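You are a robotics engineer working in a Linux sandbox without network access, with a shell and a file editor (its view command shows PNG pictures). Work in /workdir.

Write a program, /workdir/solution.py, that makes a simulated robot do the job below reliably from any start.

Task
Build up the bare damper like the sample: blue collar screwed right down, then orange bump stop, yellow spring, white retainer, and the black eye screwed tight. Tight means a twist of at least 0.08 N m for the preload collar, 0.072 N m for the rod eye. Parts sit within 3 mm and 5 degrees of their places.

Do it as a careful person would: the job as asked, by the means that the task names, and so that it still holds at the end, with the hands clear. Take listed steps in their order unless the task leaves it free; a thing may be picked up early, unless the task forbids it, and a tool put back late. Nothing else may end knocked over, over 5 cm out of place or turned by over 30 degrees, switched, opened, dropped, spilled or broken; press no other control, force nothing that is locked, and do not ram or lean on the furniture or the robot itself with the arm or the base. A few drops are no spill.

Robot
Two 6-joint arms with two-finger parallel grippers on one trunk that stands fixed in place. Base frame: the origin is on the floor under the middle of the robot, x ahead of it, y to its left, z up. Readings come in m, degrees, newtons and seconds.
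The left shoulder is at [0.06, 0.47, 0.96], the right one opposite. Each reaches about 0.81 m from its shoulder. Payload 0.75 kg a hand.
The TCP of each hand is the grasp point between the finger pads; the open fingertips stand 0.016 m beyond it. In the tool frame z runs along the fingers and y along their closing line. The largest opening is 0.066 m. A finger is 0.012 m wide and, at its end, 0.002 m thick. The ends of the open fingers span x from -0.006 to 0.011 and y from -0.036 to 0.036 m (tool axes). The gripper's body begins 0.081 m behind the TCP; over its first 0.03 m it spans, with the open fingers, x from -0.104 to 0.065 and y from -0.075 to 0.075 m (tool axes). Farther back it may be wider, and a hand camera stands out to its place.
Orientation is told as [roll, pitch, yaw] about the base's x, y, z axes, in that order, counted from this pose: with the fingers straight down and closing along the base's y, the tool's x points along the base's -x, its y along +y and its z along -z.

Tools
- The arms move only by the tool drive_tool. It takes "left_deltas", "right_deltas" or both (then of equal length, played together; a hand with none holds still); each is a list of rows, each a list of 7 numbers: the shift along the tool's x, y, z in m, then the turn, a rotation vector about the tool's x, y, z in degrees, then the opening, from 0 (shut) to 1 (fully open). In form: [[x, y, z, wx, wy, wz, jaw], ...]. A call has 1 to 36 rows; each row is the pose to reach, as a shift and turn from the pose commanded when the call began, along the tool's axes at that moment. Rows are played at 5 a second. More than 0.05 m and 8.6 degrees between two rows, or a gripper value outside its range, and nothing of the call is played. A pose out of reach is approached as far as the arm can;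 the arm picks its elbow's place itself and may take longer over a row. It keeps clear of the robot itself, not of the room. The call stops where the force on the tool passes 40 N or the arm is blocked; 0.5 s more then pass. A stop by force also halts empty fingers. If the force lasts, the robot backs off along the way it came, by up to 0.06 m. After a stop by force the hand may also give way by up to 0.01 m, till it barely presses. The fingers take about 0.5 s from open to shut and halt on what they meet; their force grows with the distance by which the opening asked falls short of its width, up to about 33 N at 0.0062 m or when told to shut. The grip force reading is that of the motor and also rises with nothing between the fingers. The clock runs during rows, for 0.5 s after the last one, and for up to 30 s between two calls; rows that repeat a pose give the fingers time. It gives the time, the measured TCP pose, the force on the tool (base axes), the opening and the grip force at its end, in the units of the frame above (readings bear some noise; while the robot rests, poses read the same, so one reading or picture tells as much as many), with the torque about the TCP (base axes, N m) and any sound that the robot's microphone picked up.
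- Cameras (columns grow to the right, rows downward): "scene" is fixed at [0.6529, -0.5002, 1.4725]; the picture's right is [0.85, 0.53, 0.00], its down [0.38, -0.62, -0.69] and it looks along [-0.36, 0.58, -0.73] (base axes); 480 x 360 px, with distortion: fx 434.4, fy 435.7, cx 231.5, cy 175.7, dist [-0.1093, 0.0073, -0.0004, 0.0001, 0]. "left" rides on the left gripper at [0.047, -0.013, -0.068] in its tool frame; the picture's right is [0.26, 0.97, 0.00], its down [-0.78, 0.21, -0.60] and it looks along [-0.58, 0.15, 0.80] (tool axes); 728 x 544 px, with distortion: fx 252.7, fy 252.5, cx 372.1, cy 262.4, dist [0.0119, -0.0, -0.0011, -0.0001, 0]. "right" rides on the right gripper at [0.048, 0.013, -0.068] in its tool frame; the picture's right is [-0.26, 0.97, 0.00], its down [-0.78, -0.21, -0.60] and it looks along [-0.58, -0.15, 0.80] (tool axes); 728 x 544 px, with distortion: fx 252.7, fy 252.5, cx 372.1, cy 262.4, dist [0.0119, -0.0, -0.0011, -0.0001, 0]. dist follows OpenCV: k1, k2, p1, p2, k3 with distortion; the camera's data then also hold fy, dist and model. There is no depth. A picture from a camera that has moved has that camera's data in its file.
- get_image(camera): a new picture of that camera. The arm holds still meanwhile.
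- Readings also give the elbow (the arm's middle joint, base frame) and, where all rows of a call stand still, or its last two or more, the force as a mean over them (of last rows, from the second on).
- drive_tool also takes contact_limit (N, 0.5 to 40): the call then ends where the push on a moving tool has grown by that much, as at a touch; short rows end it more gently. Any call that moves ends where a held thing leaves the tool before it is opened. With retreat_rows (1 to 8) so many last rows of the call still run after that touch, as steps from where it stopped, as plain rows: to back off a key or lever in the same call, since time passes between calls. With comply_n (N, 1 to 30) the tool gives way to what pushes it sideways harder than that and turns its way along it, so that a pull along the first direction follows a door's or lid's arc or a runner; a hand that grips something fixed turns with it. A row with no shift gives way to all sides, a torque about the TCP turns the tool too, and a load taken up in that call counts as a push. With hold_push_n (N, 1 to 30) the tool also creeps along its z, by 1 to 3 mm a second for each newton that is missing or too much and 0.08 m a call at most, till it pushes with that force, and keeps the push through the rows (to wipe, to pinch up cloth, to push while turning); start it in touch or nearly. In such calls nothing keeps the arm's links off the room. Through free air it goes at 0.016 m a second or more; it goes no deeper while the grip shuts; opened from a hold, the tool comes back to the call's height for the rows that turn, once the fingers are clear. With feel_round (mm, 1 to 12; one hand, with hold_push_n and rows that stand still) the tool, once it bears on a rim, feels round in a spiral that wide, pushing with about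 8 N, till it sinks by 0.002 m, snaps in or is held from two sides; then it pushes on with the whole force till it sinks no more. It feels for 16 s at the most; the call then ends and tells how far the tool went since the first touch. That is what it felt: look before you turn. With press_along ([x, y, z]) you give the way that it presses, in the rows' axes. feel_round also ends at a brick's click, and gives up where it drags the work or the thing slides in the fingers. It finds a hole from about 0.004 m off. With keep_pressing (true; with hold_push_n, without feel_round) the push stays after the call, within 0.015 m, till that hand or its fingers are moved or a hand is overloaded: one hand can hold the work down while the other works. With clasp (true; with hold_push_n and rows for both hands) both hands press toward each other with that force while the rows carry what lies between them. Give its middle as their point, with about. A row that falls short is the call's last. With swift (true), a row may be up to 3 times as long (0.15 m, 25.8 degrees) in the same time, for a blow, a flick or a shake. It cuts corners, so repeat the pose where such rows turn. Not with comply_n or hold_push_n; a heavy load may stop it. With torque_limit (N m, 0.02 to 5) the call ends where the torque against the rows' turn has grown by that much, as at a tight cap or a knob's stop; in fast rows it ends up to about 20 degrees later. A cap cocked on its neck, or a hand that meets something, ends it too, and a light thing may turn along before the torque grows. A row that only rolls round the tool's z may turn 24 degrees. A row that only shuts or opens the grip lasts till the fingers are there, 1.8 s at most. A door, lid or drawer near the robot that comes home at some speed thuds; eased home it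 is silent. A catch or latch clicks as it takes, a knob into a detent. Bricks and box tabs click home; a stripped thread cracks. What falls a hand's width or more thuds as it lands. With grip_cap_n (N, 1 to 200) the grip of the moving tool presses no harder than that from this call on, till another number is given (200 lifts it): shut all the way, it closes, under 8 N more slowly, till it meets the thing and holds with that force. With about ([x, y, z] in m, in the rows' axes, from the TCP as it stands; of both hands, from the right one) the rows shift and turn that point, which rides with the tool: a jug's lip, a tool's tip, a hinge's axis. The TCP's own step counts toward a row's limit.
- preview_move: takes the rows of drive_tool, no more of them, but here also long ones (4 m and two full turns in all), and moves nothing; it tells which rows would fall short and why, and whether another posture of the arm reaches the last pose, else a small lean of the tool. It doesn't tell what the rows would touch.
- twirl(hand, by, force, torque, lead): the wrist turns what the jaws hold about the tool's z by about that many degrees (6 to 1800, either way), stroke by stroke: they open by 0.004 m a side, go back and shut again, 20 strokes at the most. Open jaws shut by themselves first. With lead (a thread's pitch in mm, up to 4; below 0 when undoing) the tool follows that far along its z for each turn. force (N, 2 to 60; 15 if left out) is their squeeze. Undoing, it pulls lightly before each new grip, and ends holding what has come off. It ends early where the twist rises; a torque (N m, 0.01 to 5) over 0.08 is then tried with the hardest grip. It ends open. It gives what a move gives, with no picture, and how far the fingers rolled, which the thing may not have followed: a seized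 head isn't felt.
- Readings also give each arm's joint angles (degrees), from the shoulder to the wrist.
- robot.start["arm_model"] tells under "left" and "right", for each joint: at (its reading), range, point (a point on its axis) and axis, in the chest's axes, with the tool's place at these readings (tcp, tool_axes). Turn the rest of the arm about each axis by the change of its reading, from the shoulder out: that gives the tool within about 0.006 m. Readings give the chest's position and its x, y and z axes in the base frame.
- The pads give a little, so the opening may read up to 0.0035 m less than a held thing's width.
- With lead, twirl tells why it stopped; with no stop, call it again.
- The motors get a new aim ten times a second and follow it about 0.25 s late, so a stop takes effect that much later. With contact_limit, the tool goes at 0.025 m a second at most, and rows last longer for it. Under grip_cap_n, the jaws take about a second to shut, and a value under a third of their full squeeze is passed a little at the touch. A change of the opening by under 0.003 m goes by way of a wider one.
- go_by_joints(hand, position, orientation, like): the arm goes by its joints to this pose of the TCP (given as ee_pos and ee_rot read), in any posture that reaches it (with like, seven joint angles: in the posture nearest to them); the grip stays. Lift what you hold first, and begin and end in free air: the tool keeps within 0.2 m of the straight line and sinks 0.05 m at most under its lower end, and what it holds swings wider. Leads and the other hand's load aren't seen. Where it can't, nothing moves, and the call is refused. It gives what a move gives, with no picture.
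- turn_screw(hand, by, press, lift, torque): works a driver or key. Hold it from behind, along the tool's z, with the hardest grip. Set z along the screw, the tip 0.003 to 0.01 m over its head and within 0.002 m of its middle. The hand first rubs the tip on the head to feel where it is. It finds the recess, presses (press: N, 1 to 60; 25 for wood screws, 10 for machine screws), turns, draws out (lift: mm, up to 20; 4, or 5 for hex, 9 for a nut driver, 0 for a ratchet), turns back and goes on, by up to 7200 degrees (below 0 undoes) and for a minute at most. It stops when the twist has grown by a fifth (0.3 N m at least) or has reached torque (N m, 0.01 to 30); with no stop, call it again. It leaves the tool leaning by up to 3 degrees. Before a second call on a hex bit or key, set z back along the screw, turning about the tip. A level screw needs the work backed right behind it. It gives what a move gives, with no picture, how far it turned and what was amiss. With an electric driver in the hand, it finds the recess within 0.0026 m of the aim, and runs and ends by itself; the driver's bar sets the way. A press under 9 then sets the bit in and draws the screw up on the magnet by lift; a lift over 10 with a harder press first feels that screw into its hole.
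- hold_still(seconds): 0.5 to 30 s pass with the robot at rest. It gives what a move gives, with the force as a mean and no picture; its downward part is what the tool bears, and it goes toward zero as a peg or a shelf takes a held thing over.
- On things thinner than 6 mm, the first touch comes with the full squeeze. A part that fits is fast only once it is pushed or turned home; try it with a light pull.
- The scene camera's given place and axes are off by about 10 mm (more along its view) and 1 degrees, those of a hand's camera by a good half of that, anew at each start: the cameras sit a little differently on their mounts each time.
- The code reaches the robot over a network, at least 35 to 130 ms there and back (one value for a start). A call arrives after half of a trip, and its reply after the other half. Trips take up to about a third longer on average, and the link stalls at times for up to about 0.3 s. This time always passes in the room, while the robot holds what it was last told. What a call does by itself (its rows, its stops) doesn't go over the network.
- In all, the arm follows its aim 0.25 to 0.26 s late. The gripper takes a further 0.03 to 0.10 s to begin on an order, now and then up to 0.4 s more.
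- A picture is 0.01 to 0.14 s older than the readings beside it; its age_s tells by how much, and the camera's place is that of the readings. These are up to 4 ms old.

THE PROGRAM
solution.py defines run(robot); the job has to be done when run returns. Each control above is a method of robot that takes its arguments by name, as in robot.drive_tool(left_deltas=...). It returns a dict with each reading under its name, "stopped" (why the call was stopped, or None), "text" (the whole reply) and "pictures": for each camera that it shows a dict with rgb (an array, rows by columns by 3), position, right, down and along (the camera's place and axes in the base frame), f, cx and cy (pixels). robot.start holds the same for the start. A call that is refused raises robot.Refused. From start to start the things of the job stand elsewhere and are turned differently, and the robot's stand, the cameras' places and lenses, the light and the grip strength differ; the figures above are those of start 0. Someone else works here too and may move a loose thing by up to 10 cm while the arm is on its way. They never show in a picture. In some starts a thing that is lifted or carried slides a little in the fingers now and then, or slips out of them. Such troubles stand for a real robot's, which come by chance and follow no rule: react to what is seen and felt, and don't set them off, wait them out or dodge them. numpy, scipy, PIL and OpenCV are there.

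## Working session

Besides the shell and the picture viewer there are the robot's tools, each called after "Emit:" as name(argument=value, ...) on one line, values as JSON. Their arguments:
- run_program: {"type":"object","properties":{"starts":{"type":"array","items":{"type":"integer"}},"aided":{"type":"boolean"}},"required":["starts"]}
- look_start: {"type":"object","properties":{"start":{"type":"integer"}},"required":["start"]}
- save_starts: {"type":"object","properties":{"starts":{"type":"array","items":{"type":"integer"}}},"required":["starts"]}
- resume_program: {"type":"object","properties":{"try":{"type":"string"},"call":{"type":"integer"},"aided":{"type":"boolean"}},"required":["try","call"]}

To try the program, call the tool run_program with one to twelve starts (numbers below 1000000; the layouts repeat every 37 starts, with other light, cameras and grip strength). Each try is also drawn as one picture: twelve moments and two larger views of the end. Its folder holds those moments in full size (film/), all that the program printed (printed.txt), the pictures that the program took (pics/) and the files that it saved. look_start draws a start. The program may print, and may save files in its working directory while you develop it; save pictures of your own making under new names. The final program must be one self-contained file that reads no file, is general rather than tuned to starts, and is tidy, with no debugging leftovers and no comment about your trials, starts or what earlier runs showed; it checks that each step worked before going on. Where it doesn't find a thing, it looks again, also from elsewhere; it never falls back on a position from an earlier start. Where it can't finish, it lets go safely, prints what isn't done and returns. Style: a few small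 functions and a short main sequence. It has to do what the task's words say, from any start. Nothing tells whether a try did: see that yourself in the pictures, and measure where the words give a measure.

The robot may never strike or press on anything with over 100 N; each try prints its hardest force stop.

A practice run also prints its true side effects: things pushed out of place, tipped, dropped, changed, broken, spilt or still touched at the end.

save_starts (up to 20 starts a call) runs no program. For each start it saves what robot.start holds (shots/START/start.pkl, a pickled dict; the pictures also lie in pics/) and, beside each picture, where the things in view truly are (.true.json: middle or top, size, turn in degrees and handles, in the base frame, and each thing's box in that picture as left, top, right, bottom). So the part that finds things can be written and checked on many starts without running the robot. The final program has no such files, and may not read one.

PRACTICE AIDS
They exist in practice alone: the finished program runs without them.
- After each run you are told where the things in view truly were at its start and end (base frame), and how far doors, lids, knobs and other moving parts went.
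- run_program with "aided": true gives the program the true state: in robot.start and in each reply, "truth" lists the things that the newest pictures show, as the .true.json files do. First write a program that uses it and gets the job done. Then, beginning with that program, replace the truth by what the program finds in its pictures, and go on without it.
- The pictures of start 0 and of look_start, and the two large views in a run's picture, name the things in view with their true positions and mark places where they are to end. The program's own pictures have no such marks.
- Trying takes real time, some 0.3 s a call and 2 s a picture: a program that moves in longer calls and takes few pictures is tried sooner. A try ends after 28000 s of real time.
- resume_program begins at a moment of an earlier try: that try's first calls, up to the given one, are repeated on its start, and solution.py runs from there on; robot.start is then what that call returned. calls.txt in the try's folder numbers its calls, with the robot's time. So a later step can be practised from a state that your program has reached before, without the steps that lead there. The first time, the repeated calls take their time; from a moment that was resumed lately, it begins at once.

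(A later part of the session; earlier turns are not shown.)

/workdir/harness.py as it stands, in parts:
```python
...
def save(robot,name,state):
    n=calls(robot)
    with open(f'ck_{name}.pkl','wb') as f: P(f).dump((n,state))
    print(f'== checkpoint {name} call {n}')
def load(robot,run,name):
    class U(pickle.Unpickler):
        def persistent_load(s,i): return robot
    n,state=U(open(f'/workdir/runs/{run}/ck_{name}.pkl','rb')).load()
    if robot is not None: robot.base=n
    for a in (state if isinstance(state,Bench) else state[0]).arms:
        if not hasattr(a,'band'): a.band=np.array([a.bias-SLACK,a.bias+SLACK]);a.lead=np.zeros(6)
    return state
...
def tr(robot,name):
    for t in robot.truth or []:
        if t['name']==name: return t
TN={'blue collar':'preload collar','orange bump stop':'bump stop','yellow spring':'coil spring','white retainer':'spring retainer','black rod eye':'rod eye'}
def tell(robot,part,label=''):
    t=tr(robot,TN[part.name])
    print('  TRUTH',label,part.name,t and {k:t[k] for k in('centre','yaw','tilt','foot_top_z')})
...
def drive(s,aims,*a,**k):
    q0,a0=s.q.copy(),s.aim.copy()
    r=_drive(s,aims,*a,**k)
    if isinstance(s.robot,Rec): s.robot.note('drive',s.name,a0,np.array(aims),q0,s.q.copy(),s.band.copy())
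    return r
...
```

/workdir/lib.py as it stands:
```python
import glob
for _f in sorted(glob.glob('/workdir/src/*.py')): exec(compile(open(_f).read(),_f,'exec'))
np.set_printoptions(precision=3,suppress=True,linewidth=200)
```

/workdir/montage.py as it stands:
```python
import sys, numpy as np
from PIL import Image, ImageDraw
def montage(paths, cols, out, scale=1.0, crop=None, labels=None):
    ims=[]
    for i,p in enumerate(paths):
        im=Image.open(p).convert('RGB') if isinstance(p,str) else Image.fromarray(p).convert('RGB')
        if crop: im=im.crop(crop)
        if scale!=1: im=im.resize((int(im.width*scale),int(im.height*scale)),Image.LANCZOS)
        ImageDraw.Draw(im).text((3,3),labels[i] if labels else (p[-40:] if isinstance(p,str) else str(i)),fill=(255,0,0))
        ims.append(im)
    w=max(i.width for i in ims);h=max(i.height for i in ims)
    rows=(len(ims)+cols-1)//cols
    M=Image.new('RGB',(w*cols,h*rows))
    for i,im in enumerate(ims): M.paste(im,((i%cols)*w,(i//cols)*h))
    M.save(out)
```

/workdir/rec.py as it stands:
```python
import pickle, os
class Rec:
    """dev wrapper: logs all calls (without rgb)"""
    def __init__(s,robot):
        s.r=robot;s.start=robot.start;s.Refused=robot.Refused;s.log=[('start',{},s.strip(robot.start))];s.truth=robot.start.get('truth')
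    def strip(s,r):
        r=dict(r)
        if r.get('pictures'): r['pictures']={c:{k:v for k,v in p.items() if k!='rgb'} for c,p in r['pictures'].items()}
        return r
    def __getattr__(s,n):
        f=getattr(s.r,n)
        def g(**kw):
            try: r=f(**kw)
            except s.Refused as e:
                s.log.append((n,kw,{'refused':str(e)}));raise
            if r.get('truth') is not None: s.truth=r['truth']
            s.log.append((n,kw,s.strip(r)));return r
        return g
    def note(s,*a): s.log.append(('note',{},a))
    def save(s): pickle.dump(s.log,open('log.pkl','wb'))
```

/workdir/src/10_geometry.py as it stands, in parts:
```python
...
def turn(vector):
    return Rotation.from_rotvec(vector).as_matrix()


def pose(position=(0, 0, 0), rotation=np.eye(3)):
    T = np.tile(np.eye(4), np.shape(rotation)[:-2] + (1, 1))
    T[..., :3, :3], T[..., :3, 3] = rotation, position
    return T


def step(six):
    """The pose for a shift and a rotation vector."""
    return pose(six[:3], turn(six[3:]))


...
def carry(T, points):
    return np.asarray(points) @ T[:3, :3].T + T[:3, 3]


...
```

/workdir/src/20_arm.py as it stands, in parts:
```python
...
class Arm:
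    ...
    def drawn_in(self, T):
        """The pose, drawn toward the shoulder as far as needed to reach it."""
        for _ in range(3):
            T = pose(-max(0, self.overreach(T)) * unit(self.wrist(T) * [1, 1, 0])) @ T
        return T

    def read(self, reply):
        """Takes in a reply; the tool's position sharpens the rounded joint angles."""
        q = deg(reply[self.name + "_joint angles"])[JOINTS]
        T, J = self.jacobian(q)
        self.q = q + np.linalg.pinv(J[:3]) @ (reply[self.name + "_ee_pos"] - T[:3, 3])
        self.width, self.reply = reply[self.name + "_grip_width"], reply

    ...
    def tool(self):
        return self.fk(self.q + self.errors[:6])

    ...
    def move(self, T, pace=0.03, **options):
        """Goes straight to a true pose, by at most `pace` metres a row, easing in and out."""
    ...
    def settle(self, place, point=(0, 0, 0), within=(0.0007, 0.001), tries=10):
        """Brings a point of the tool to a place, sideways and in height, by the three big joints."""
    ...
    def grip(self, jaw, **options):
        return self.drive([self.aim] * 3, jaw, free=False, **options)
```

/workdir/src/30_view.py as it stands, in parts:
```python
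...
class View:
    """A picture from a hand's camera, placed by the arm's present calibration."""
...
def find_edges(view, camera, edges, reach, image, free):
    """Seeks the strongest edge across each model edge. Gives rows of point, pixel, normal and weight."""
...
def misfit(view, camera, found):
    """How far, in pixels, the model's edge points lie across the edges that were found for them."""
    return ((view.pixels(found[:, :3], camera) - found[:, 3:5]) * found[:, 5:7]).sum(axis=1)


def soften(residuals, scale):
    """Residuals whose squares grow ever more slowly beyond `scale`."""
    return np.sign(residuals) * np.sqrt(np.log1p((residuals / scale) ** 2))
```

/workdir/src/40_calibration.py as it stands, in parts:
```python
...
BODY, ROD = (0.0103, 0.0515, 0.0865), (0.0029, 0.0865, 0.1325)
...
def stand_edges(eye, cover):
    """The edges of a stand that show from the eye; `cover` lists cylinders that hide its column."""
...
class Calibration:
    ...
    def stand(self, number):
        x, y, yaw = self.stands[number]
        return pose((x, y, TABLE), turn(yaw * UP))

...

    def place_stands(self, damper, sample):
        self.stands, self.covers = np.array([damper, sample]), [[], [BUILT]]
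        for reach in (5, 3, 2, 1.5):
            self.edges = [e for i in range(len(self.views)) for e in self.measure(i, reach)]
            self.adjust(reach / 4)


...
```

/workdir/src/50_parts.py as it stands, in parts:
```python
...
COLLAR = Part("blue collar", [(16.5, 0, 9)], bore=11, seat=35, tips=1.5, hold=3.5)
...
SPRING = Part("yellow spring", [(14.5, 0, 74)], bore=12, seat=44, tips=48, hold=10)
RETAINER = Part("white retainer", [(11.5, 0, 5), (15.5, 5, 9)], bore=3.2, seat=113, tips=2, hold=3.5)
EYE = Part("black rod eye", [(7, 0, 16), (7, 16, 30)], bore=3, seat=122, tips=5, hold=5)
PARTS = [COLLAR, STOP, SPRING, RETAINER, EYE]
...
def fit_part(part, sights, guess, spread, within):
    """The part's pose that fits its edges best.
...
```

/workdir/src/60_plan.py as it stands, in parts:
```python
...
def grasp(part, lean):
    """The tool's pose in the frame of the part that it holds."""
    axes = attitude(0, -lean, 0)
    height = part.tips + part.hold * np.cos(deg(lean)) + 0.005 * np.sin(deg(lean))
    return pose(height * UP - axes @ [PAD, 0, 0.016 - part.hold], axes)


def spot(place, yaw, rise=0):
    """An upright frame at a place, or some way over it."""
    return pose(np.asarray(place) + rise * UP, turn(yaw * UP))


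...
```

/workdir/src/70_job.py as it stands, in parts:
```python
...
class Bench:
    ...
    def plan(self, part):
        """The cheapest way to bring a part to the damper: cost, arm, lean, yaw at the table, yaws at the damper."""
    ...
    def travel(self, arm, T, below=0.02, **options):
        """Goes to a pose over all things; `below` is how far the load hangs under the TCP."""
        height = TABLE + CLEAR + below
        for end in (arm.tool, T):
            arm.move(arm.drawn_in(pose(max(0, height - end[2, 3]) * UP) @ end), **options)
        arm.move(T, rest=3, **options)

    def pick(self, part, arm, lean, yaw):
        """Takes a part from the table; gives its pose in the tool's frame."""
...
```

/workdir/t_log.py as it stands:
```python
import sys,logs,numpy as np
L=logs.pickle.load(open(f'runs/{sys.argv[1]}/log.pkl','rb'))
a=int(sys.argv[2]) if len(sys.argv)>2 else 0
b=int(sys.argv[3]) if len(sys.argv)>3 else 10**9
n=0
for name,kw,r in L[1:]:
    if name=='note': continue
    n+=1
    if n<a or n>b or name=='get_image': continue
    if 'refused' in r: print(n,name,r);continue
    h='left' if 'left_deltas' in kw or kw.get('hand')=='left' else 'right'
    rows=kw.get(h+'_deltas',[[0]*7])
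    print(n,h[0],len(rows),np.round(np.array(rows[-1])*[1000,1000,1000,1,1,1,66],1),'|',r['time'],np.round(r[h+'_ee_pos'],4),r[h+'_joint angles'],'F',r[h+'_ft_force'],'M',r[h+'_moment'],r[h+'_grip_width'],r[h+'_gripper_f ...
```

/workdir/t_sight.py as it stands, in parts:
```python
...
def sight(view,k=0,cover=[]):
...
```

View /workdir/view/m.png

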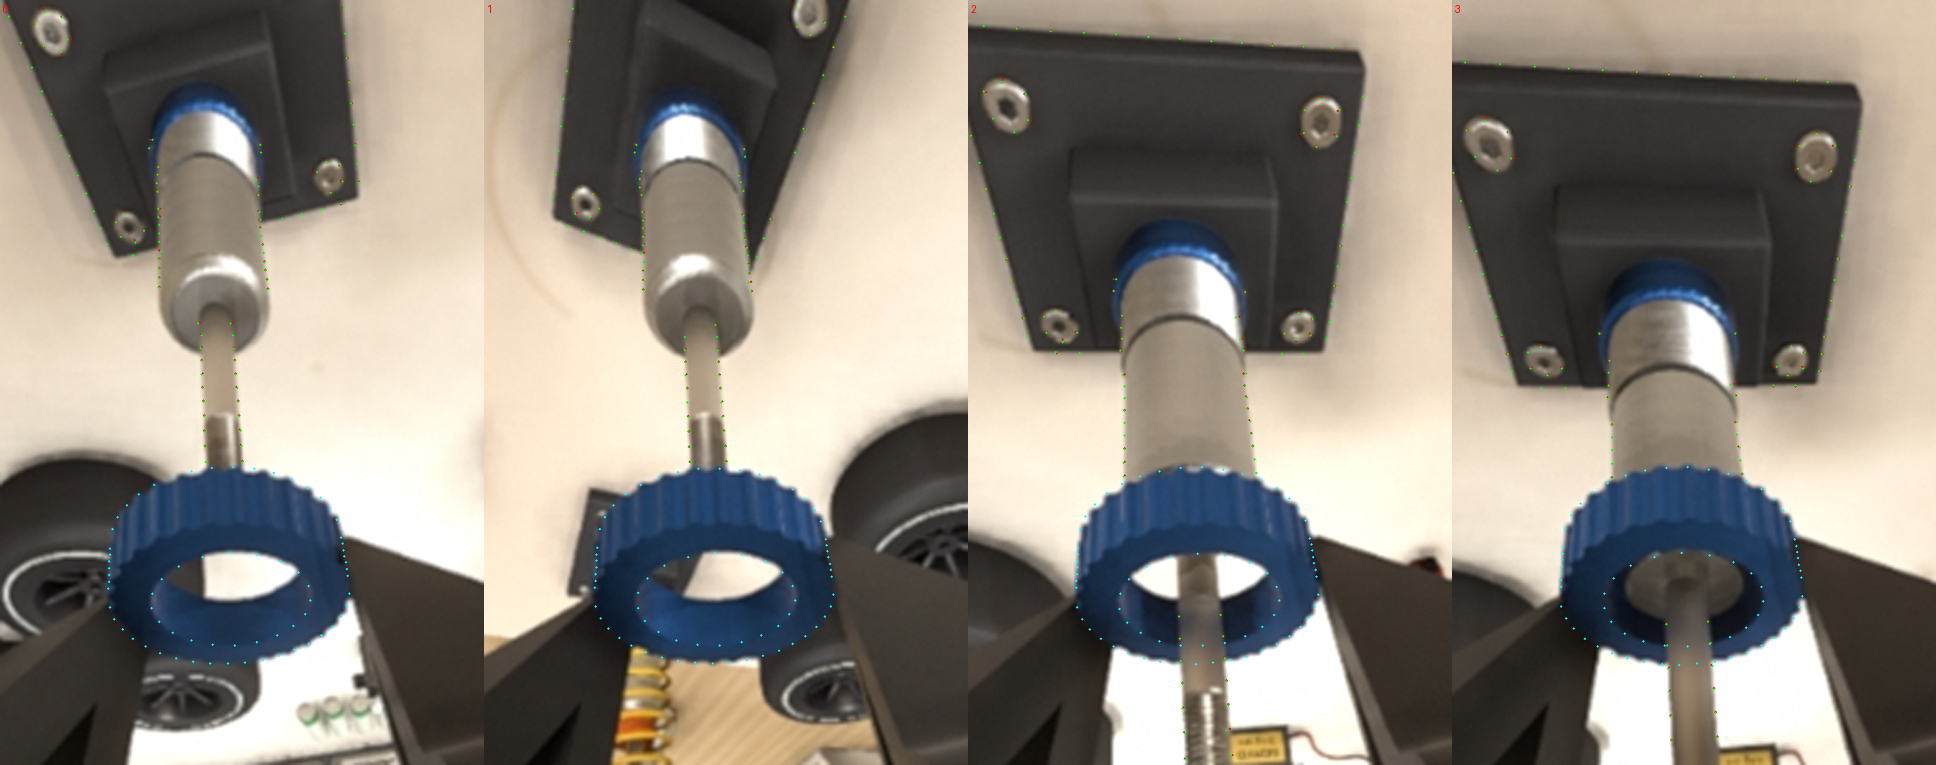

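```bash
cd /workdir; python - <<'E'
s=open('src/40_calibration.py').read()
s=s.replace('''    def place_stands(''','''    def sight(self, view, cover):
        """The damper's pose as one close view shows it, given the cylinders that hide some of it."""
        camera, x, image, free = inv(self.stand(0)) @ view.camera, np.zeros(6), view.linear, view.free()
        spread = np.r_[[0.001] * 3, deg([0.25] * 3)]
        for reach in (4, 2.5, 1.5):
            seen = camera @ step(x)
            found = find_edges(view, seen, stand_edges(seen[:3, 3], self.covers[0] + cover), reach, image, free)
            x = least_squares(lambda x: np.r_[soften(misfit(view, camera @ step(x), found), reach / 4) * found[:, 7],
                                              x / spread], x, x_scale=spread, max_nfev=8).x
        return view.camera @ inv(camera @ step(x))

    def place_stands(''')
open('src/40_calibration.py','w').write(s)
s=open('src/50_parts.py').read()
s=s.replace('seat=35','seat=36.7').replace('seat=44','seat=45.7').replace('seat=113','seat=114.7').replace('seat=122','seat=125')
open('src/50_parts.py','w').write(s)
E
cat > solution.py <<'E'
import sys
sys.path.insert(0,'/workdir')
from harness import *
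@wrap
def run(robot):
    b,arm,lean,yaws,held=load(robot,'016_start0','turned')
    np.set_printoptions(precision=1);D=np.degrees
    def done(part,arm):
        arm.grip(2*part.radius+0.02,grip_cap_n=200)
        arm.move(arm.drawn_in(pose((TABLE+0.19-arm.tool[2,3])*UP)@arm.tool),pace=0.015,rest=3)
        b.mounted.append(part);b.places.pop(part)
        b.calibration.covers[0].append((part.radius,part.seat,part.seat+part.height))
        View(arm);tell(robot,part,'done')
    done(COLLAR,arm)
    for part in PARTS[1:]:
        cost,arm,lean,yaw,yaws=b.plan(part)
        print(part.name,cost,arm.name,lean,D(yaw),D(yaws)[[0,-1]])
        b.pick(part,arm,lean,yaw)
        v=View(arm);tell(robot,part,'picked')
        held=fit_part(part,[(v,v.mount)],inv(grasp(part,lean)),IN_HAND,0.005)
        print('held',gap(held,inv(grasp(part,lean)))*1000)
        yaw=yaws[len(yaws)//2]
        def st(l):
            P=arm.tool@held;r=arm.reply;t=tr(robot,TN[part.name]) or {}
            print(l,(P[:3,3]-foot)*1000,'tilt',D(P[:2,2]),np.array(r[arm.name+'_ft_force']),arm.width,t.get('centre'),t.get('foot_top_z'),t.get('tilt'),r['stopped'] or '')
        foot=b.foot
        b.travel(arm,spot(foot,yaw,ROD[2]+0.012)@inv(held),below=grasp(part,lean)[2,3])
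        v=View(arm);h=(arm.tool@held)[2,3]-TABLE
        S=b.calibration.sight(v,[(part.radius,h,h+part.height)]);foot=carry(S,ROD[2]*UP)-ROD[2]*UP
        print('sight',(foot-b.foot)*1000)
        arm.move(spot(foot,yaw,ROD[2]+0.005)@inv(held),pace=0.003,rest=2)
        print(arm.settle(foot+(ROD[2]+0.004)*UP,held[:3,3],within=(0.0005,0.002)));st('hover');View(arm)
        save(robot,'hover'+part.name[-3:],(b,arm,lean,yaws,held,foot))
        arm.move(spot(foot,yaw,ROD[2]-0.006)@inv(held),pace=0.002,rest=2,free=False);st('on');View(arm)
        if part is EYE: break
        if (arm.tool@held)[2,3]-TABLE>ROD[2]-0.003: break
        arm.move(spot(foot,yaw,part.seat+0.001)@inv(held),pace=0.004,rest=2,free=False);st('down');View(arm)
        if (arm.tool@held)[2,3]-TABLE>part.seat+0.005: break
        done(part,arm)
E
```

```text
(no output)
```

Emit:
resume_program(try="016_start0", call=177, aided=true)

```text
start 0: the program ran to its end; ended at 503 s after 36 calls; force stops 0; side effects: dp bumper is still touched; picture: runs/019_start0/film.png
truly, at the start (base frame, m): bump stop middle [0.316, 0.022, 0.756], turned -69.0 degrees; coil spring middle [0.354, 0.153, 0.787], turned -109.0 degrees; spring retainer middle [0.524, -0.143, 0.754], turned -100.0 degrees; preload collar middle [0.384, 0.054, 0.754], turned -77.0 degrees; rod eye middle [0.415, -0.05, 0.765], turned 19.0 degrees; wheel nut middle [0.442, 0.216, 0.78], turned -75.0 degrees; wheel nut middle [0.41, 0.247, 0.78], turned -25.0 degrees; hub carrier middle [0.445, 0.216, 0.766], turned -75.0 degrees; hub carrier middle [0.411, 0.25, 0.766], turned -25.0 degrees; model shock absorber middle [0.482, 0.178, 0.757], turned -45.0 degrees; model shock absorber middle [0.507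, 0.153, 0.757], turned -45.0 degrees; shock absorber rod middle [0.5, 0.196, 0.757], slid to -0.0 (shut 0.0, open 0.011); tester switch middle [0.516, 0.247, 0.78], slid to 0.0 (shut 0.0, open 0.01); shock absorber rod middle [0.525, 0.171, 0.757], slid to -0.0 (shut 0.0, open 0.011); tester knob middle [0.541, 0.265, 0.782], turned to 45.0 degrees (shut 0.0, open 135.0); drive shaft middle [0.402, 0.345, 0.753], turned -49.0 degrees
truly, at the end (base frame, m): bump stop middle [0.477, -0.004, 0.887], turned -85.0 degrees; coil spring middle [0.354, 0.153, 0.787], turned -109.0 degrees; spring retainer middle [0.524, -0.143, 0.754], turned -100.0 degrees; preload collar middle [0.477, -0.004, 0.791], turned -72.0 degrees; rod eye middle [0.415, -0.05, 0.765], turned 19.0 degrees; narrow model wheel middle [0.643, 0.028, 0.771], turned 5.0 degrees; model shock absorber middle [0.507, 0.153, 0.757], turned -45.0 degrees; shock absorber rod middle [0.525, 0.171, 0.757], slid to -0.0 (shut 0.0, open 0.011); model shock absorber middle [0.482, 0.178, 0.757], turned -45.0 degrees; shock absorber rod middle [0.5, 0.196, 0.757], slid to -0.0 (shut 0.0, open 0.011); wheel nut middle [0.442, 0.216, 0.78], turned -75.0 degrees; hub carrier middle [0.445, 0.216, 0.766], turned -75.0 degrees; wide model wheel middle [0.721, -0.042, 0.776], turned -45.0 degrees; tester switch middle [0.516, 0.247, 0.78], slid to 0.0 (shut 0.0, open 0.01); wheel nut middle [0.41, 0.247, 0.78], turned -25.0 degrees; narrow model wheel middle [0.718, 0.103, 0.771], turned 30.0 degrees
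truly, parts that move: shock absorber rod slides from 0 (shut) to 11 (open) mm: -0 at the start, -0 to -0 on the way, -0 at the end; tester switch slides from 0 (shut) to 10 (open) mm: 0 at the start, 0 to 0 on the way, 0 at the end; tester knob turns from 0 (shut) to 135 (open) degrees: 45 at the start, 45 to 45 on the way, 45 at the end; top desk cabinet drawer slides from 0 (shut) to 315 (open) mm: 0 at the start, 0 to 0 on the way, 0 at the end
  TRUTH done blue collar {'centre': [0.477, -0.004, 0.791], 'yaw': -72.0, 'tilt': 0, 'foot_top_z': [0.787, 0.796]}
orange bump stop 0.29006891140311875 right 25 62.89330317776961 [ -6.5 103.5]
orange bump stop place [0.3 0.  0.8] 1.0
orange bump stop place [0.3 0.  0.8] 1.0
orange bump stop place [0.3 0.  0.8]
settled True [-0.   0.6  0.   7.5 -3.7 -0.4]
width 0.0148 33.0
  TRUTH picked orange bump stop {'centre': [0.315, 0.023, 0.784], 'yaw': -71.0, 'tilt': 0, 'foot_top_z': [0.778, 0.791]}
held [-1.4  0.1 -0.5  0.4  1.9 -0.2]
sight [ 0.1 -0.3  0.3]
True
hover [  0.   -0.1 135.1] tilt [-0. -0.] [-11.6 -11.5  -1.5] 0.0148 [0.476, -0.005, 0.892] [0.886, 0.898] 1 
== checkpoint hovertop call 211
on [  1.    0.3 130.4] tilt [-0.2 -0.1] [2.9 2.6 4.1] 0.0148 [0.477, -0.004, 0.887] [0.881, 0.894] 1
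```

```bash
cd /workdir; cat runs/019_start0/printed.txt
```

```text
  TRUTH done blue collar {'centre': [0.477, -0.004, 0.791], 'yaw': -72.0, 'tilt': 0, 'foot_top_z': [0.787, 0.796]}
orange bump stop 0.29006891140311875 right 25 62.89330317776961 [ -6.5 103.5]
orange bump stop place [0.3 0.  0.8] 1.0
orange bump stop place [0.3 0.  0.8] 1.0
orange bump stop place [0.3 0.  0.8]
settled True [-0.   0.6  0.   7.5 -3.7 -0.4]
width 0.0148 33.0
  TRUTH picked orange bump stop {'centre': [0.315, 0.023, 0.784], 'yaw': -71.0, 'tilt': 0, 'foot_top_z': [0.778, 0.791]}
held [-1.4  0.1 -0.5  0.4  1.9 -0.2]
sight [ 0.1 -0.3  0.3]
True
hover [  0.   -0.1 135.1] tilt [-0. -0.] [-11.6 -11.5  -1.5] 0.0148 [0.476, -0.005, 0.892] [0.886, 0.898] 1 
== checkpoint hovertop call 211
on [  1.    0.3 130.4] tilt [-0.2 -0.1] [2.9 2.6 4.1] 0.0148 [0.477, -0.004, 0.887] [0.881, 0.894] 1 
```

```bash
cd /workdir; python t_log.py 019_start0 25| cut -c1-190; python -c "
from montage import montage
import glob
f=sorted(glob.glob('runs/019_start0/pics/*.png'))[-8:]
montage([f[i] for i in (1,2,3,4,6,7)],3,'view/m.png',scale=3.3,crop=(270,120,420,280))
"
```

```text
25 r 8 [-24.9   0.7 -43.   -0.1  -1.7  -0.4   0. ] | 489.1 [0.316 0.021 0.799] [62.1, 37.8, 0.0, 89.1, 2.0, 28.6, -2.8] F [0.2, -1.5, -6.2] M [0.2, -0.07, -0.05] 0.0148 33.6  
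27 r 8 [ -62.8    3.8 -135.4   -0.6   -0.    -0.6    0. ] | 491.5 [0.314 0.021 0.946] [62.2, 24.8, 0.0, 80.7, 1.8, 49.7, -2.6] F [-0.5, -1.1, -6.1] M [0.22, -0.04, 0.02] 0.0148 32.7  
28 r 9 [ -28.6 -160.2   39.8    6.4    1.6   13.6    0. ] | 493.9 [ 0.475 -0.006  0.944] [47.5, 40.3, 0.0, 54.5, 2.5, 60.5, -2.4] F [-10.7, -11.5, -3.0] M [0.13, -0.05, 0.05] 0.0148 33.1  
29 r 5 [14.2  1.  26.9  0.2 -0.3 -0.1  0. ] | 495.5 [ 0.476 -0.007  0.918] [47.5, 40.7, 0.0, 58.8, 2.0, 55.0, -2.2] F [2.2, 3.0, 4.0] M [-0.17, 0.15, 0.02] 0.0148 33.0  
31 r 7 [ 4.1  1.   7.5 -0.2  0.1 -0.4  0. ] | 497.6 [ 0.475 -0.006  0.91 ] [47.7, 41.0, 0.0, 60.1, 1.9, 53.3, -2.3] F [1.9, 2.3, 4.0] M [-0.12, 0.21, 0.01] 0.0148 33.4  
32 r 3 [ 1.7 -1.9  1.   0.1  0.2  0.2  0. ] | 498.9 [ 0.473 -0.007  0.904] [47.7, 41.1, 0.0, 60.8, 2.2, 52.9, -2.5] F [-6.1, -5.2, 1.6] M [0.11, -0.19, 0.04] 0.0148 33.1  
33 r 3 [-4.1 -1.5 -2.7  0.1 -0.6  0.1  0. ] | 500.1 [ 0.475 -0.007  0.906] [47.6, 41.2, 0.0, 60.4, 2.2, 53.1, -2.7] F [-11.6, -11.5, -1.5] M [0.1, -0.16, -0.03] 0.0148 33.1  
35 r 9 [ 7.1  1.6 10.7  0.1  0.5  0.2  0. ] | 502.6 [ 0.476 -0.007  0.901] [47.6, 41.5, 0.0, 60.7, 2.1, 52.2, -2.7] F [2.9, 2.6, 4.1] M [-0.13, 0.17, 0.0] 0.0148 33.0  
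```

View /workdir/view/m.png

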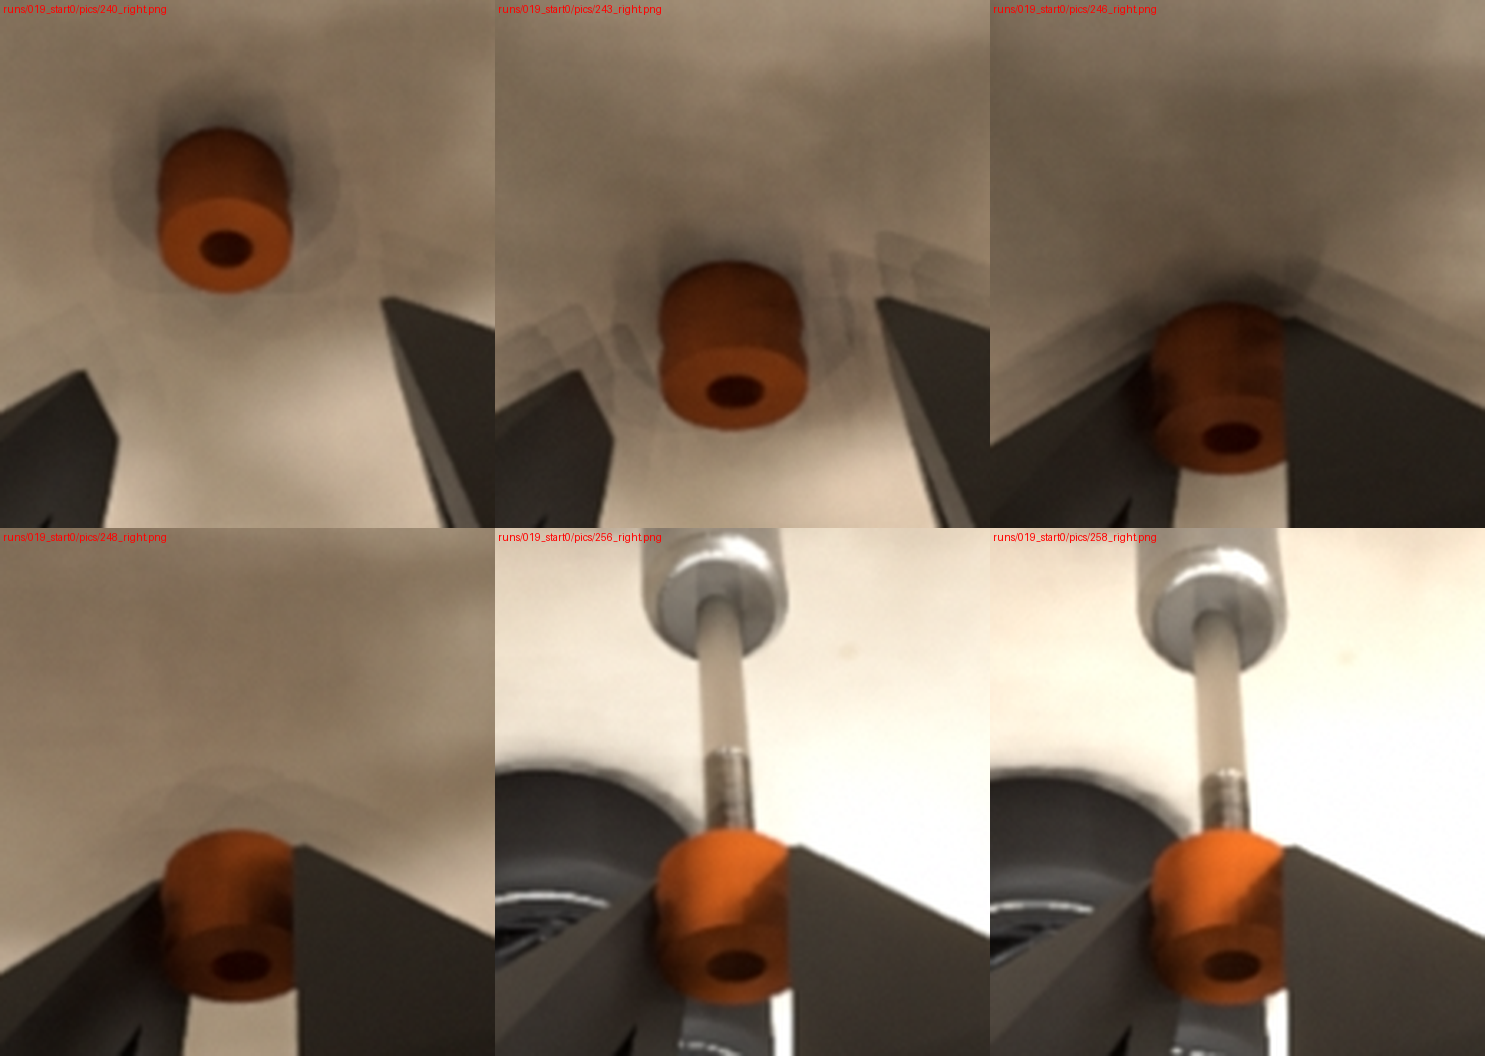

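```bash
cd /workdir; cat > solution.py <<'E'
import sys
sys.path.insert(0,'/workdir')
from harness import *
@wrap
def run(robot):
    b,arm,lean,yaws,held,foot=load(robot,'019_start0','hovertop')
    np.set_printoptions(precision=1);D=np.degrees;part=STOP
    yaw=yaws[len(yaws)//2];Rz=turn(yaw*UP)
    def st(l):
        P=arm.tool@held;r=arm.reply;t=tr(robot,TN[part.name]) or {}
        print(l,(P[:3,3]-foot)@Rz*1000,'tilt',D(P[:2,2]),'lag',D(arm.aim-arm.q)[1:3],np.array(r[arm.name+'_ft_force'])@Rz,t.get('foot_top_z',[0])[0],t.get('tilt'),r['stopped'] or '')
    print(D(arm.band))
    for off in [(0,0),(0,1.2),(0,2),(0,3),(1.5,0),(-1.5,0),(2.5,0),(-2.5,0)]:
        f=foot+Rz@np.r_[off,0]/1000
        arm.move(spot(f,yaw,ROD[2]+0.008)@inv(held),pace=0.003,rest=1,free=False)
        arm.settle(f+(ROD[2]+0.005)*UP,held[:3,3],within=(0.0005,0.003));st(off)
        arm.move(spot(f,yaw,ROD[2]-0.010)@inv(held),pace=0.002,rest=2,free=False);st('   on')
        arm.move(pose(0.016*UP)@arm.tool,pace=0.003,free=False)
E
```

```text
(no output)
```

Emit:
resume_program(try="019_start0", call=211, aided=true)

```text
start 0: the program ran to its end; ended at 585 s after 45 calls; force stops 0; side effects: dp bumper is still touched; picture: runs/020_start0/film.png
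truly, at the start (base frame, m): bump stop middle [0.316, 0.022, 0.756], turned -69.0 degrees; coil spring middle [0.354, 0.153, 0.787], turned -109.0 degrees; spring retainer middle [0.524, -0.143, 0.754], turned -100.0 degrees; preload collar middle [0.384, 0.054, 0.754], turned -77.0 degrees; rod eye middle [0.415, -0.05, 0.765], turned 19.0 degrees; wheel nut middle [0.442, 0.216, 0.78], turned -75.0 degrees; wheel nut middle [0.41, 0.247, 0.78], turned -25.0 degrees; hub carrier middle [0.445, 0.216, 0.766], turned -75.0 degrees; hub carrier middle [0.411, 0.25, 0.766], turned -25.0 degrees; model shock absorber middle [0.482, 0.178, 0.757], turned -45.0 degrees; model shock absorber middle [0.507, 0.153, 0.757], turned -45.0 degrees; shock absorber rod middle [0.5, 0.196, 0.757], slid to -0.0 (shut 0.0, open 0.011); tester switch middle [0.516, 0.247, 0.78], slid to 0.0 (shut 0.0, open 0.01); shock absorber rod middle [0.525, 0.171, 0.757], slid to -0.0 (shut 0.0, open 0.011); tester knob middle [0.541, 0.265, 0.782], turned to 45.0 degrees (shut 0.0, open 135.0); drive shaft middle [0.402, 0.345, 0.753], turned -49.0 degrees
truly, at the end (base frame, m): bump stop middle [0.476, -0.005, 0.897], turned -88.0 degrees; coil spring middle [0.354, 0.153, 0.787], turned -109.0 degrees; spring retainer middle [0.524, -0.143, 0.754], turned -100.0 degrees; preload collar middle [0.477, -0.004, 0.791], turned -72.0 degrees; rod eye middle [0.415, -0.05, 0.765], turned 19.0 degrees; narrow model wheel middle [0.643, 0.028, 0.771], turned 5.0 degrees; model shock absorber middle [0.507, 0.153, 0.757], turned -45.0 degrees; shock absorber rod middle [0.525, 0.171, 0.757], slid to -0.0 (shut 0.0, open 0.011); model shock absorber middle [0.482, 0.178, 0.757], turned -45.0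 degrees; shock absorber rod middle [0.5, 0.196, 0.757], slid to -0.0 (shut 0.0, open 0.011); wheel nut middle [0.442, 0.216, 0.78], turned -75.0 degrees; hub carrier middle [0.445, 0.216, 0.766], turned -75.0 degrees; wide model wheel middle [0.721, -0.042, 0.776], turned -45.0 degrees; tester switch middle [0.516, 0.247, 0.78], slid to 0.0 (shut 0.0, open 0.01); wheel nut middle [0.41, 0.247, 0.78], turned -25.0 degrees; narrow model wheel middle [0.718, 0.103, 0.771], turned 30.0 degrees
truly, parts that move: shock absorber rod slides from 0 (shut) to 11 (open) mm: -0 at the start, -0 to -0 on the way, -0 at the end; tester switch slides from 0 (shut) to 10 (open) mm: 0 at the start, 0 to 0 on the way, 0 at the end; tester knob turns from 0 (shut) to 135 (open) degrees: 45 at the start, 45 to 45 on the way, 45 at the end; top desk cabinet drawer slides from 0 (shut) to 315 (open) mm: 0 at the start, 0 to 0 on the way, 0 at the end
[[-0.1 -1.8 -0.1 -0.3 -0.4 -0.2]
 [ 0.1  0.1  0.5  0.3 -0.1  0. ]]
(0, 0) [ -0.2   0.1 138.4] tilt [0.3 0.1] lag [-1.2 -0. ] [-8.5 -0.2 -4.4] 0.889 0 
   on [  0.7   0.1 123.9] tilt [-0.2  0.1] lag [0.1 0.8] [ 5.3 -1.   3.9] 0.874 1 
(0, 1.2) [ -0.1   0.8 139.5] tilt [ 0.6 -0.2] lag [0.3 0. ] [-11.7   1.6   0. ] 0.89 1 
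   on [  1.8   1.4 133.5] tilt [-0.6 -0.4] lag [0.9 1.2] [ 0.4 -1.2 14.2] 0.884 1 
(0, 2) [ -0.1   2.1 135.2] tilt [0.3 0.2] lag [0.2 0.6] [ 2.5 -0.4  3.2] 0.885 0 
   on [  2.5   1.8 133.5] tilt [-0.5 -0.6] lag [0.7 1.4] [ 2.3 -0.4 14.9] 0.884 1 
(0, 3) [ -0.4   3.  136.9] tilt [0.2 0.3] lag [-2.3  0.8] [12.3 -0.7 -1.3] 0.887 0 
   on [  1.6   4.  133.4] tilt [-0.6 -0.7] lag [1.  0.8] [ 3.4 -0.1 15.9] 0.884 2 
(1.5, 0) [  1.1  -0.2 138. ] tilt [-0.  0.] lag [0.3 0.3] [1.4 0.1 3.1] 0.888 1 
   on [  1.7  -0.5 124. ] tilt [ 0.1 -0. ] lag [0.3 0.7] [ 0.9 -0.9  5.9] 0.875 1 
(-1.5, 0) [ -1.4  -0.  138.6] tilt [-0.   0.1] lag [0.5 0.5] [2.2 0.4 3. ] 0.889 0 
   on [  0.6  -0.1 124.5] tilt [-0.2 -0.4] lag [0.4 0.9] [5.8 0.2 4.1] 0.875 1 
(2.5, 0) [  2.3   0.  136.8] tilt [0.3 0.2] lag [0.1 0. ] [-16.8  -1.7  -2.6] 0.887 0 
   on [  5.6   0.7 133.6] tilt [-0.5 -0.3] lag [0.8 1.9] [ 0.5 -0.5 13.9] 0.884 1 
(-2.5, 0) [ -2.8  -0.  139. ] tilt [ 0.2 -0.2] lag [-2.   0.3] [18.8  0.1 -0.2] 0.889 1 
   on [  0.5  -0.  129.2] tilt [-0.5 -0.6] lag [0.4 1.1] [ 4.7 -1.1  5.3] 0.879 1
```

```bash
cd /workdir; cat > solution.py <<'E'
import sys
sys.path.insert(0,'/workdir')
from harness import *
@wrap
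def run(robot):
    b,arm,lean,yaws,held,foot=load(robot,'019_start0','hovertop')
    np.set_printoptions(precision=1);D=np.degrees;part=STOP
    yaw=yaws[len(yaws)//2];Rz=turn(yaw*UP)
    def st(l):
        P=arm.tool@held;r=arm.reply;t=tr(robot,TN[part.name]) or {}
        print(l,r['time'],(P[:3,3]-foot)@Rz*1000,'tilt',D(P[:2,2]),'lag',D(arm.aim-arm.q)[1:3],np.array(r[arm.name+'_ft_force'])@Rz,t.get('foot_top_z',[0])[0],t.get('tilt'),r['stopped'] or '')
    for off in [(0,2),(2,-2),(-2,-2.5),(3,0)]:
        f=foot+Rz@np.r_[off,0]/1000
        arm.move(spot(f,yaw,ROD[2]+0.008)@inv(held),pace=0.003,rest=1,free=False);st('m')
        arm.settle(f+(ROD[2]+0.004)*UP,held[:3,3],within=(0.0007,0.003));st(off)
        arm.drive([arm.aim]*3,hold_push_n=8,feel_round=4,press_along=(-UP@arm.tool[:3,:3]).tolist());st('   feel')
        print(arm.reply['text'].split('time:')[0])
        arm.drive([arm.aim]*3,free=False);st('   hold')
        arm.move(spot(f,yaw,ROD[2]+0.01)@inv(held),pace=0.003,free=False)
E
```

```text
(no output)
```

Emit:
resume_program(try="019_start0", call=211, aided=true)

```text
start 0: the program ran to its end; ended at 603 s after 28 calls; force stops 1, the hardest at 40 N; side effects: dp bumper is still touched; picture: runs/021_start0/film.png
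truly, at the start (base frame, m): bump stop middle [0.316, 0.022, 0.756], turned -69.0 degrees; coil spring middle [0.354, 0.153, 0.787], turned -109.0 degrees; spring retainer middle [0.524, -0.143, 0.754], turned -100.0 degrees; preload collar middle [0.384, 0.054, 0.754], turned -77.0 degrees; rod eye middle [0.415, -0.05, 0.765], turned 19.0 degrees; wheel nut middle [0.442, 0.216, 0.78], turned -75.0 degrees; wheel nut middle [0.41, 0.247, 0.78], turned -25.0 degrees; hub carrier middle [0.445, 0.216, 0.766], turned -75.0 degrees; hub carrier middle [0.411, 0.25, 0.766], turned -25.0 degrees; model shock absorber middle [0.482, 0.178, 0.757], turned -45.0 degrees; model shock absorber middle [0.507, 0.153, 0.757], turned -45.0 degrees; shock absorber rod middle [0.5, 0.196, 0.757], slid to -0.0 (shut 0.0, open 0.011); tester switch middle [0.516, 0.247, 0.78], slid to 0.0 (shut 0.0, open 0.01); shock absorber rod middle [0.525, 0.171, 0.757], slid to -0.0 (shut 0.0, open 0.011); tester knob middle [0.541, 0.265, 0.782], turned to 45.0 degrees (shut 0.0, open 135.0); drive shaft middle [0.402, 0.345, 0.753], turned -49.0 degrees
truly, at the end (base frame, m): bump stop middle [0.478, 0.001, 0.908], turned -87.0 degrees; coil spring middle [0.354, 0.153, 0.787], turned -109.0 degrees; spring retainer middle [0.524, -0.143, 0.754], turned -100.0 degrees; preload collar middle [0.477, -0.004, 0.791], turned -72.0 degrees; rod eye middle [0.415, -0.05, 0.765], turned 19.0 degrees; narrow model wheel middle [0.643, 0.028, 0.771], turned 5.0 degrees; model shock absorber middle [0.507, 0.153, 0.757], turned -45.0 degrees; shock absorber rod middle [0.525, 0.171, 0.757], slid to -0.0 (shut 0.0, open 0.011); model shock absorber middle [0.482, 0.178, 0.757], turned -45.0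 degrees; shock absorber rod middle [0.5, 0.196, 0.757], slid to -0.0 (shut 0.0, open 0.011); wheel nut middle [0.442, 0.216, 0.78], turned -75.0 degrees; hub carrier middle [0.445, 0.216, 0.766], turned -75.0 degrees; wide model wheel middle [0.721, -0.042, 0.776], turned -45.0 degrees; tester switch middle [0.516, 0.247, 0.78], slid to 0.0 (shut 0.0, open 0.01); wheel nut middle [0.41, 0.247, 0.78], turned -25.0 degrees; narrow model wheel middle [0.718, 0.103, 0.771], turned 30.0 degrees
truly, parts that move: shock absorber rod slides from 0 (shut) to 11 (open) mm: -0 at the start, -0 to -0 on the way, -0 at the end; tester switch slides from 0 (shut) to 10 (open) mm: 0 at the start, 0 to 0 on the way, 0 at the end; tester knob turns from 0 (shut) to 135 (open) degrees: 45 at the start, 45 to 45 on the way, 45 at the end
m 501.6 [ -0.5  -0.1 137.8] tilt [0.3 0.4] lag [-1.3  0.2] [ 2.  -1.5 -1. ] 0.888 0 
(0, 2) 505.2 [ -0.3   2.1 138.1] tilt [0.2 0.3] lag [-1.3  0.7] [13.4 -0.3  1.5] 0.888 0 
   feel 520.9 [  1.8  -0.7 117.5] tilt [-1.  -1.9] lag [0. 0.] [-2.8  0.   1.5] 0.867 3 stopped in row 3 (right hand): it sank and bears again, or is held from two sides; the commanded pose is now the measured one

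   hold 522.1 [  1.6  -0.5 117.6] tilt [-0.9 -1.9] lag [ 0. -0.] [-7.3  1.2 -0.9] 0.868 3 
m 526.7 [  2.4  -0.5 145.6] tilt [-0.2 -0.8] lag [ 0.8 -0.6] [-16.6   1.2  -2. ] 0.896 2 
(2, -2) 529.1 [  1.9  -1.6 136.8] tilt [ 0.3 -0.1] lag [ 1.  -0.4] [-7.2  0.2  0.9] 0.887 1 
   feel 546.9 [  4.1  -0.5 133.6] tilt [-0.8 -1.4] lag [0. 0.] [-15.8   1.1  13.1] 0.884 2 

   hold 548.1 [  4.4  -0.4 133.7] tilt [-0.8 -1.5] lag [-0. -0.] [-14.9   1.1  13.7] 0.884 2 
m 551.5 [  0.7  -1.9 133.6] tilt [ 0.4 -0.5] lag [-2.7  0.8] [18.2  1.5  5.4] 0.884 1 
(-2, -2.5) 557.6 [ -1.5  -2.5 139. ] tilt [ 0.1 -0.1] lag [-2.5 -0.1] [-12.9  -0.6  -3.2] 0.889 1 
   feel 570.8 [ 1.5 -0.4 90.9] tilt [-0.1  0.4] lag [0. 0.] [-5.   1.2  0.9] 0.841 5 stopped in row 3 (right hand): it sank and bears again, or is held from two sides; the commanded pose is now the measured one

   hold 572.0 [ 1.3 -0.4 90.9] tilt [-0.   0.5] lag [-0.  0.] [-4.5  0.6 -1. ] 0.841 5 
m 581.3 [  2.    0.5 150.4] tilt [-0.4 -0.1] lag [-1.6 -0.2] [-2.2 -1.4 -5. ] 0.899 2 
(3, 0) 583.7 [  3.1   0.6 135.7] tilt [0.2 0.7] lag [ 1.  -0.6] [-13.5  -1.3  -1.9] 0.885 1 
   feel 595.6 [11.6  2.8 88.2] tilt [-1.2  0.4] lag [0. 0.] [-5.8  0.8  1.4] 0.837 3 stopped in row 3 (right hand): it sank and bears again, or is held from two sides; the commanded pose is now the measured one

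   hold 596.8 [11.6  2.8 88.3] tilt [-1.2  0.4] lag [ 0. -0.] [-3.3  0.4 -0.9] 0.837 3
```

```bash
cd /workdir; head -14 runs/021_start0/printed.txt
```

```text
m 501.6 [ -0.5  -0.1 137.8] tilt [0.3 0.4] lag [-1.3  0.2] [ 2.  -1.5 -1. ] 0.888 0 
(0, 2) 505.2 [ -0.3   2.1 138.1] tilt [0.2 0.3] lag [-1.3  0.7] [13.4 -0.3  1.5] 0.888 0 
   feel 520.9 [  1.8  -0.7 117.5] tilt [-1.  -1.9] lag [0. 0.] [-2.8  0.   1.5] 0.867 3 stopped in row 3 (right hand): it sank and bears again, or is held from two sides; the commanded pose is now the measured one

   hold 522.1 [  1.6  -0.5 117.6] tilt [-0.9 -1.9] lag [ 0. -0.] [-7.3  1.2 -0.9] 0.868 3 
m 526.7 [  2.4  -0.5 145.6] tilt [-0.2 -0.8] lag [ 0.8 -0.6] [-16.6   1.2  -2. ] 0.896 2 
(2, -2) 529.1 [  1.9  -1.6 136.8] tilt [ 0.3 -0.1] lag [ 1.  -0.4] [-7.2  0.2  0.9] 0.887 1 
   feel 546.9 [  4.1  -0.5 133.6] tilt [-0.8 -1.4] lag [0. 0.] [-15.8   1.1  13.1] 0.884 2 

   hold 548.1 [  4.4  -0.4 133.7] tilt [-0.8 -1.5] lag [-0. -0.] [-14.9   1.1  13.7] 0.884 2 
m 551.5 [  0.7  -1.9 133.6] tilt [ 0.4 -0.5] lag [-2.7  0.8] [18.2  1.5  5.4] 0.884 1 
(-2, -2.5) 557.6 [ -1.5  -2.5 139. ] tilt [ 0.1 -0.1] lag [-2.5 -0.1] [-12.9  -0.6  -3.2] 0.889 1 
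   feel 570.8 [ 1.5 -0.4 90.9] tilt [-0.1  0.4] lag [0. 0.] [-5.   1.2  0.9] 0.841 5 stopped in row 3 (right hand): it sank and bears again, or is held from two sides; the commanded pose is now the measured one
```

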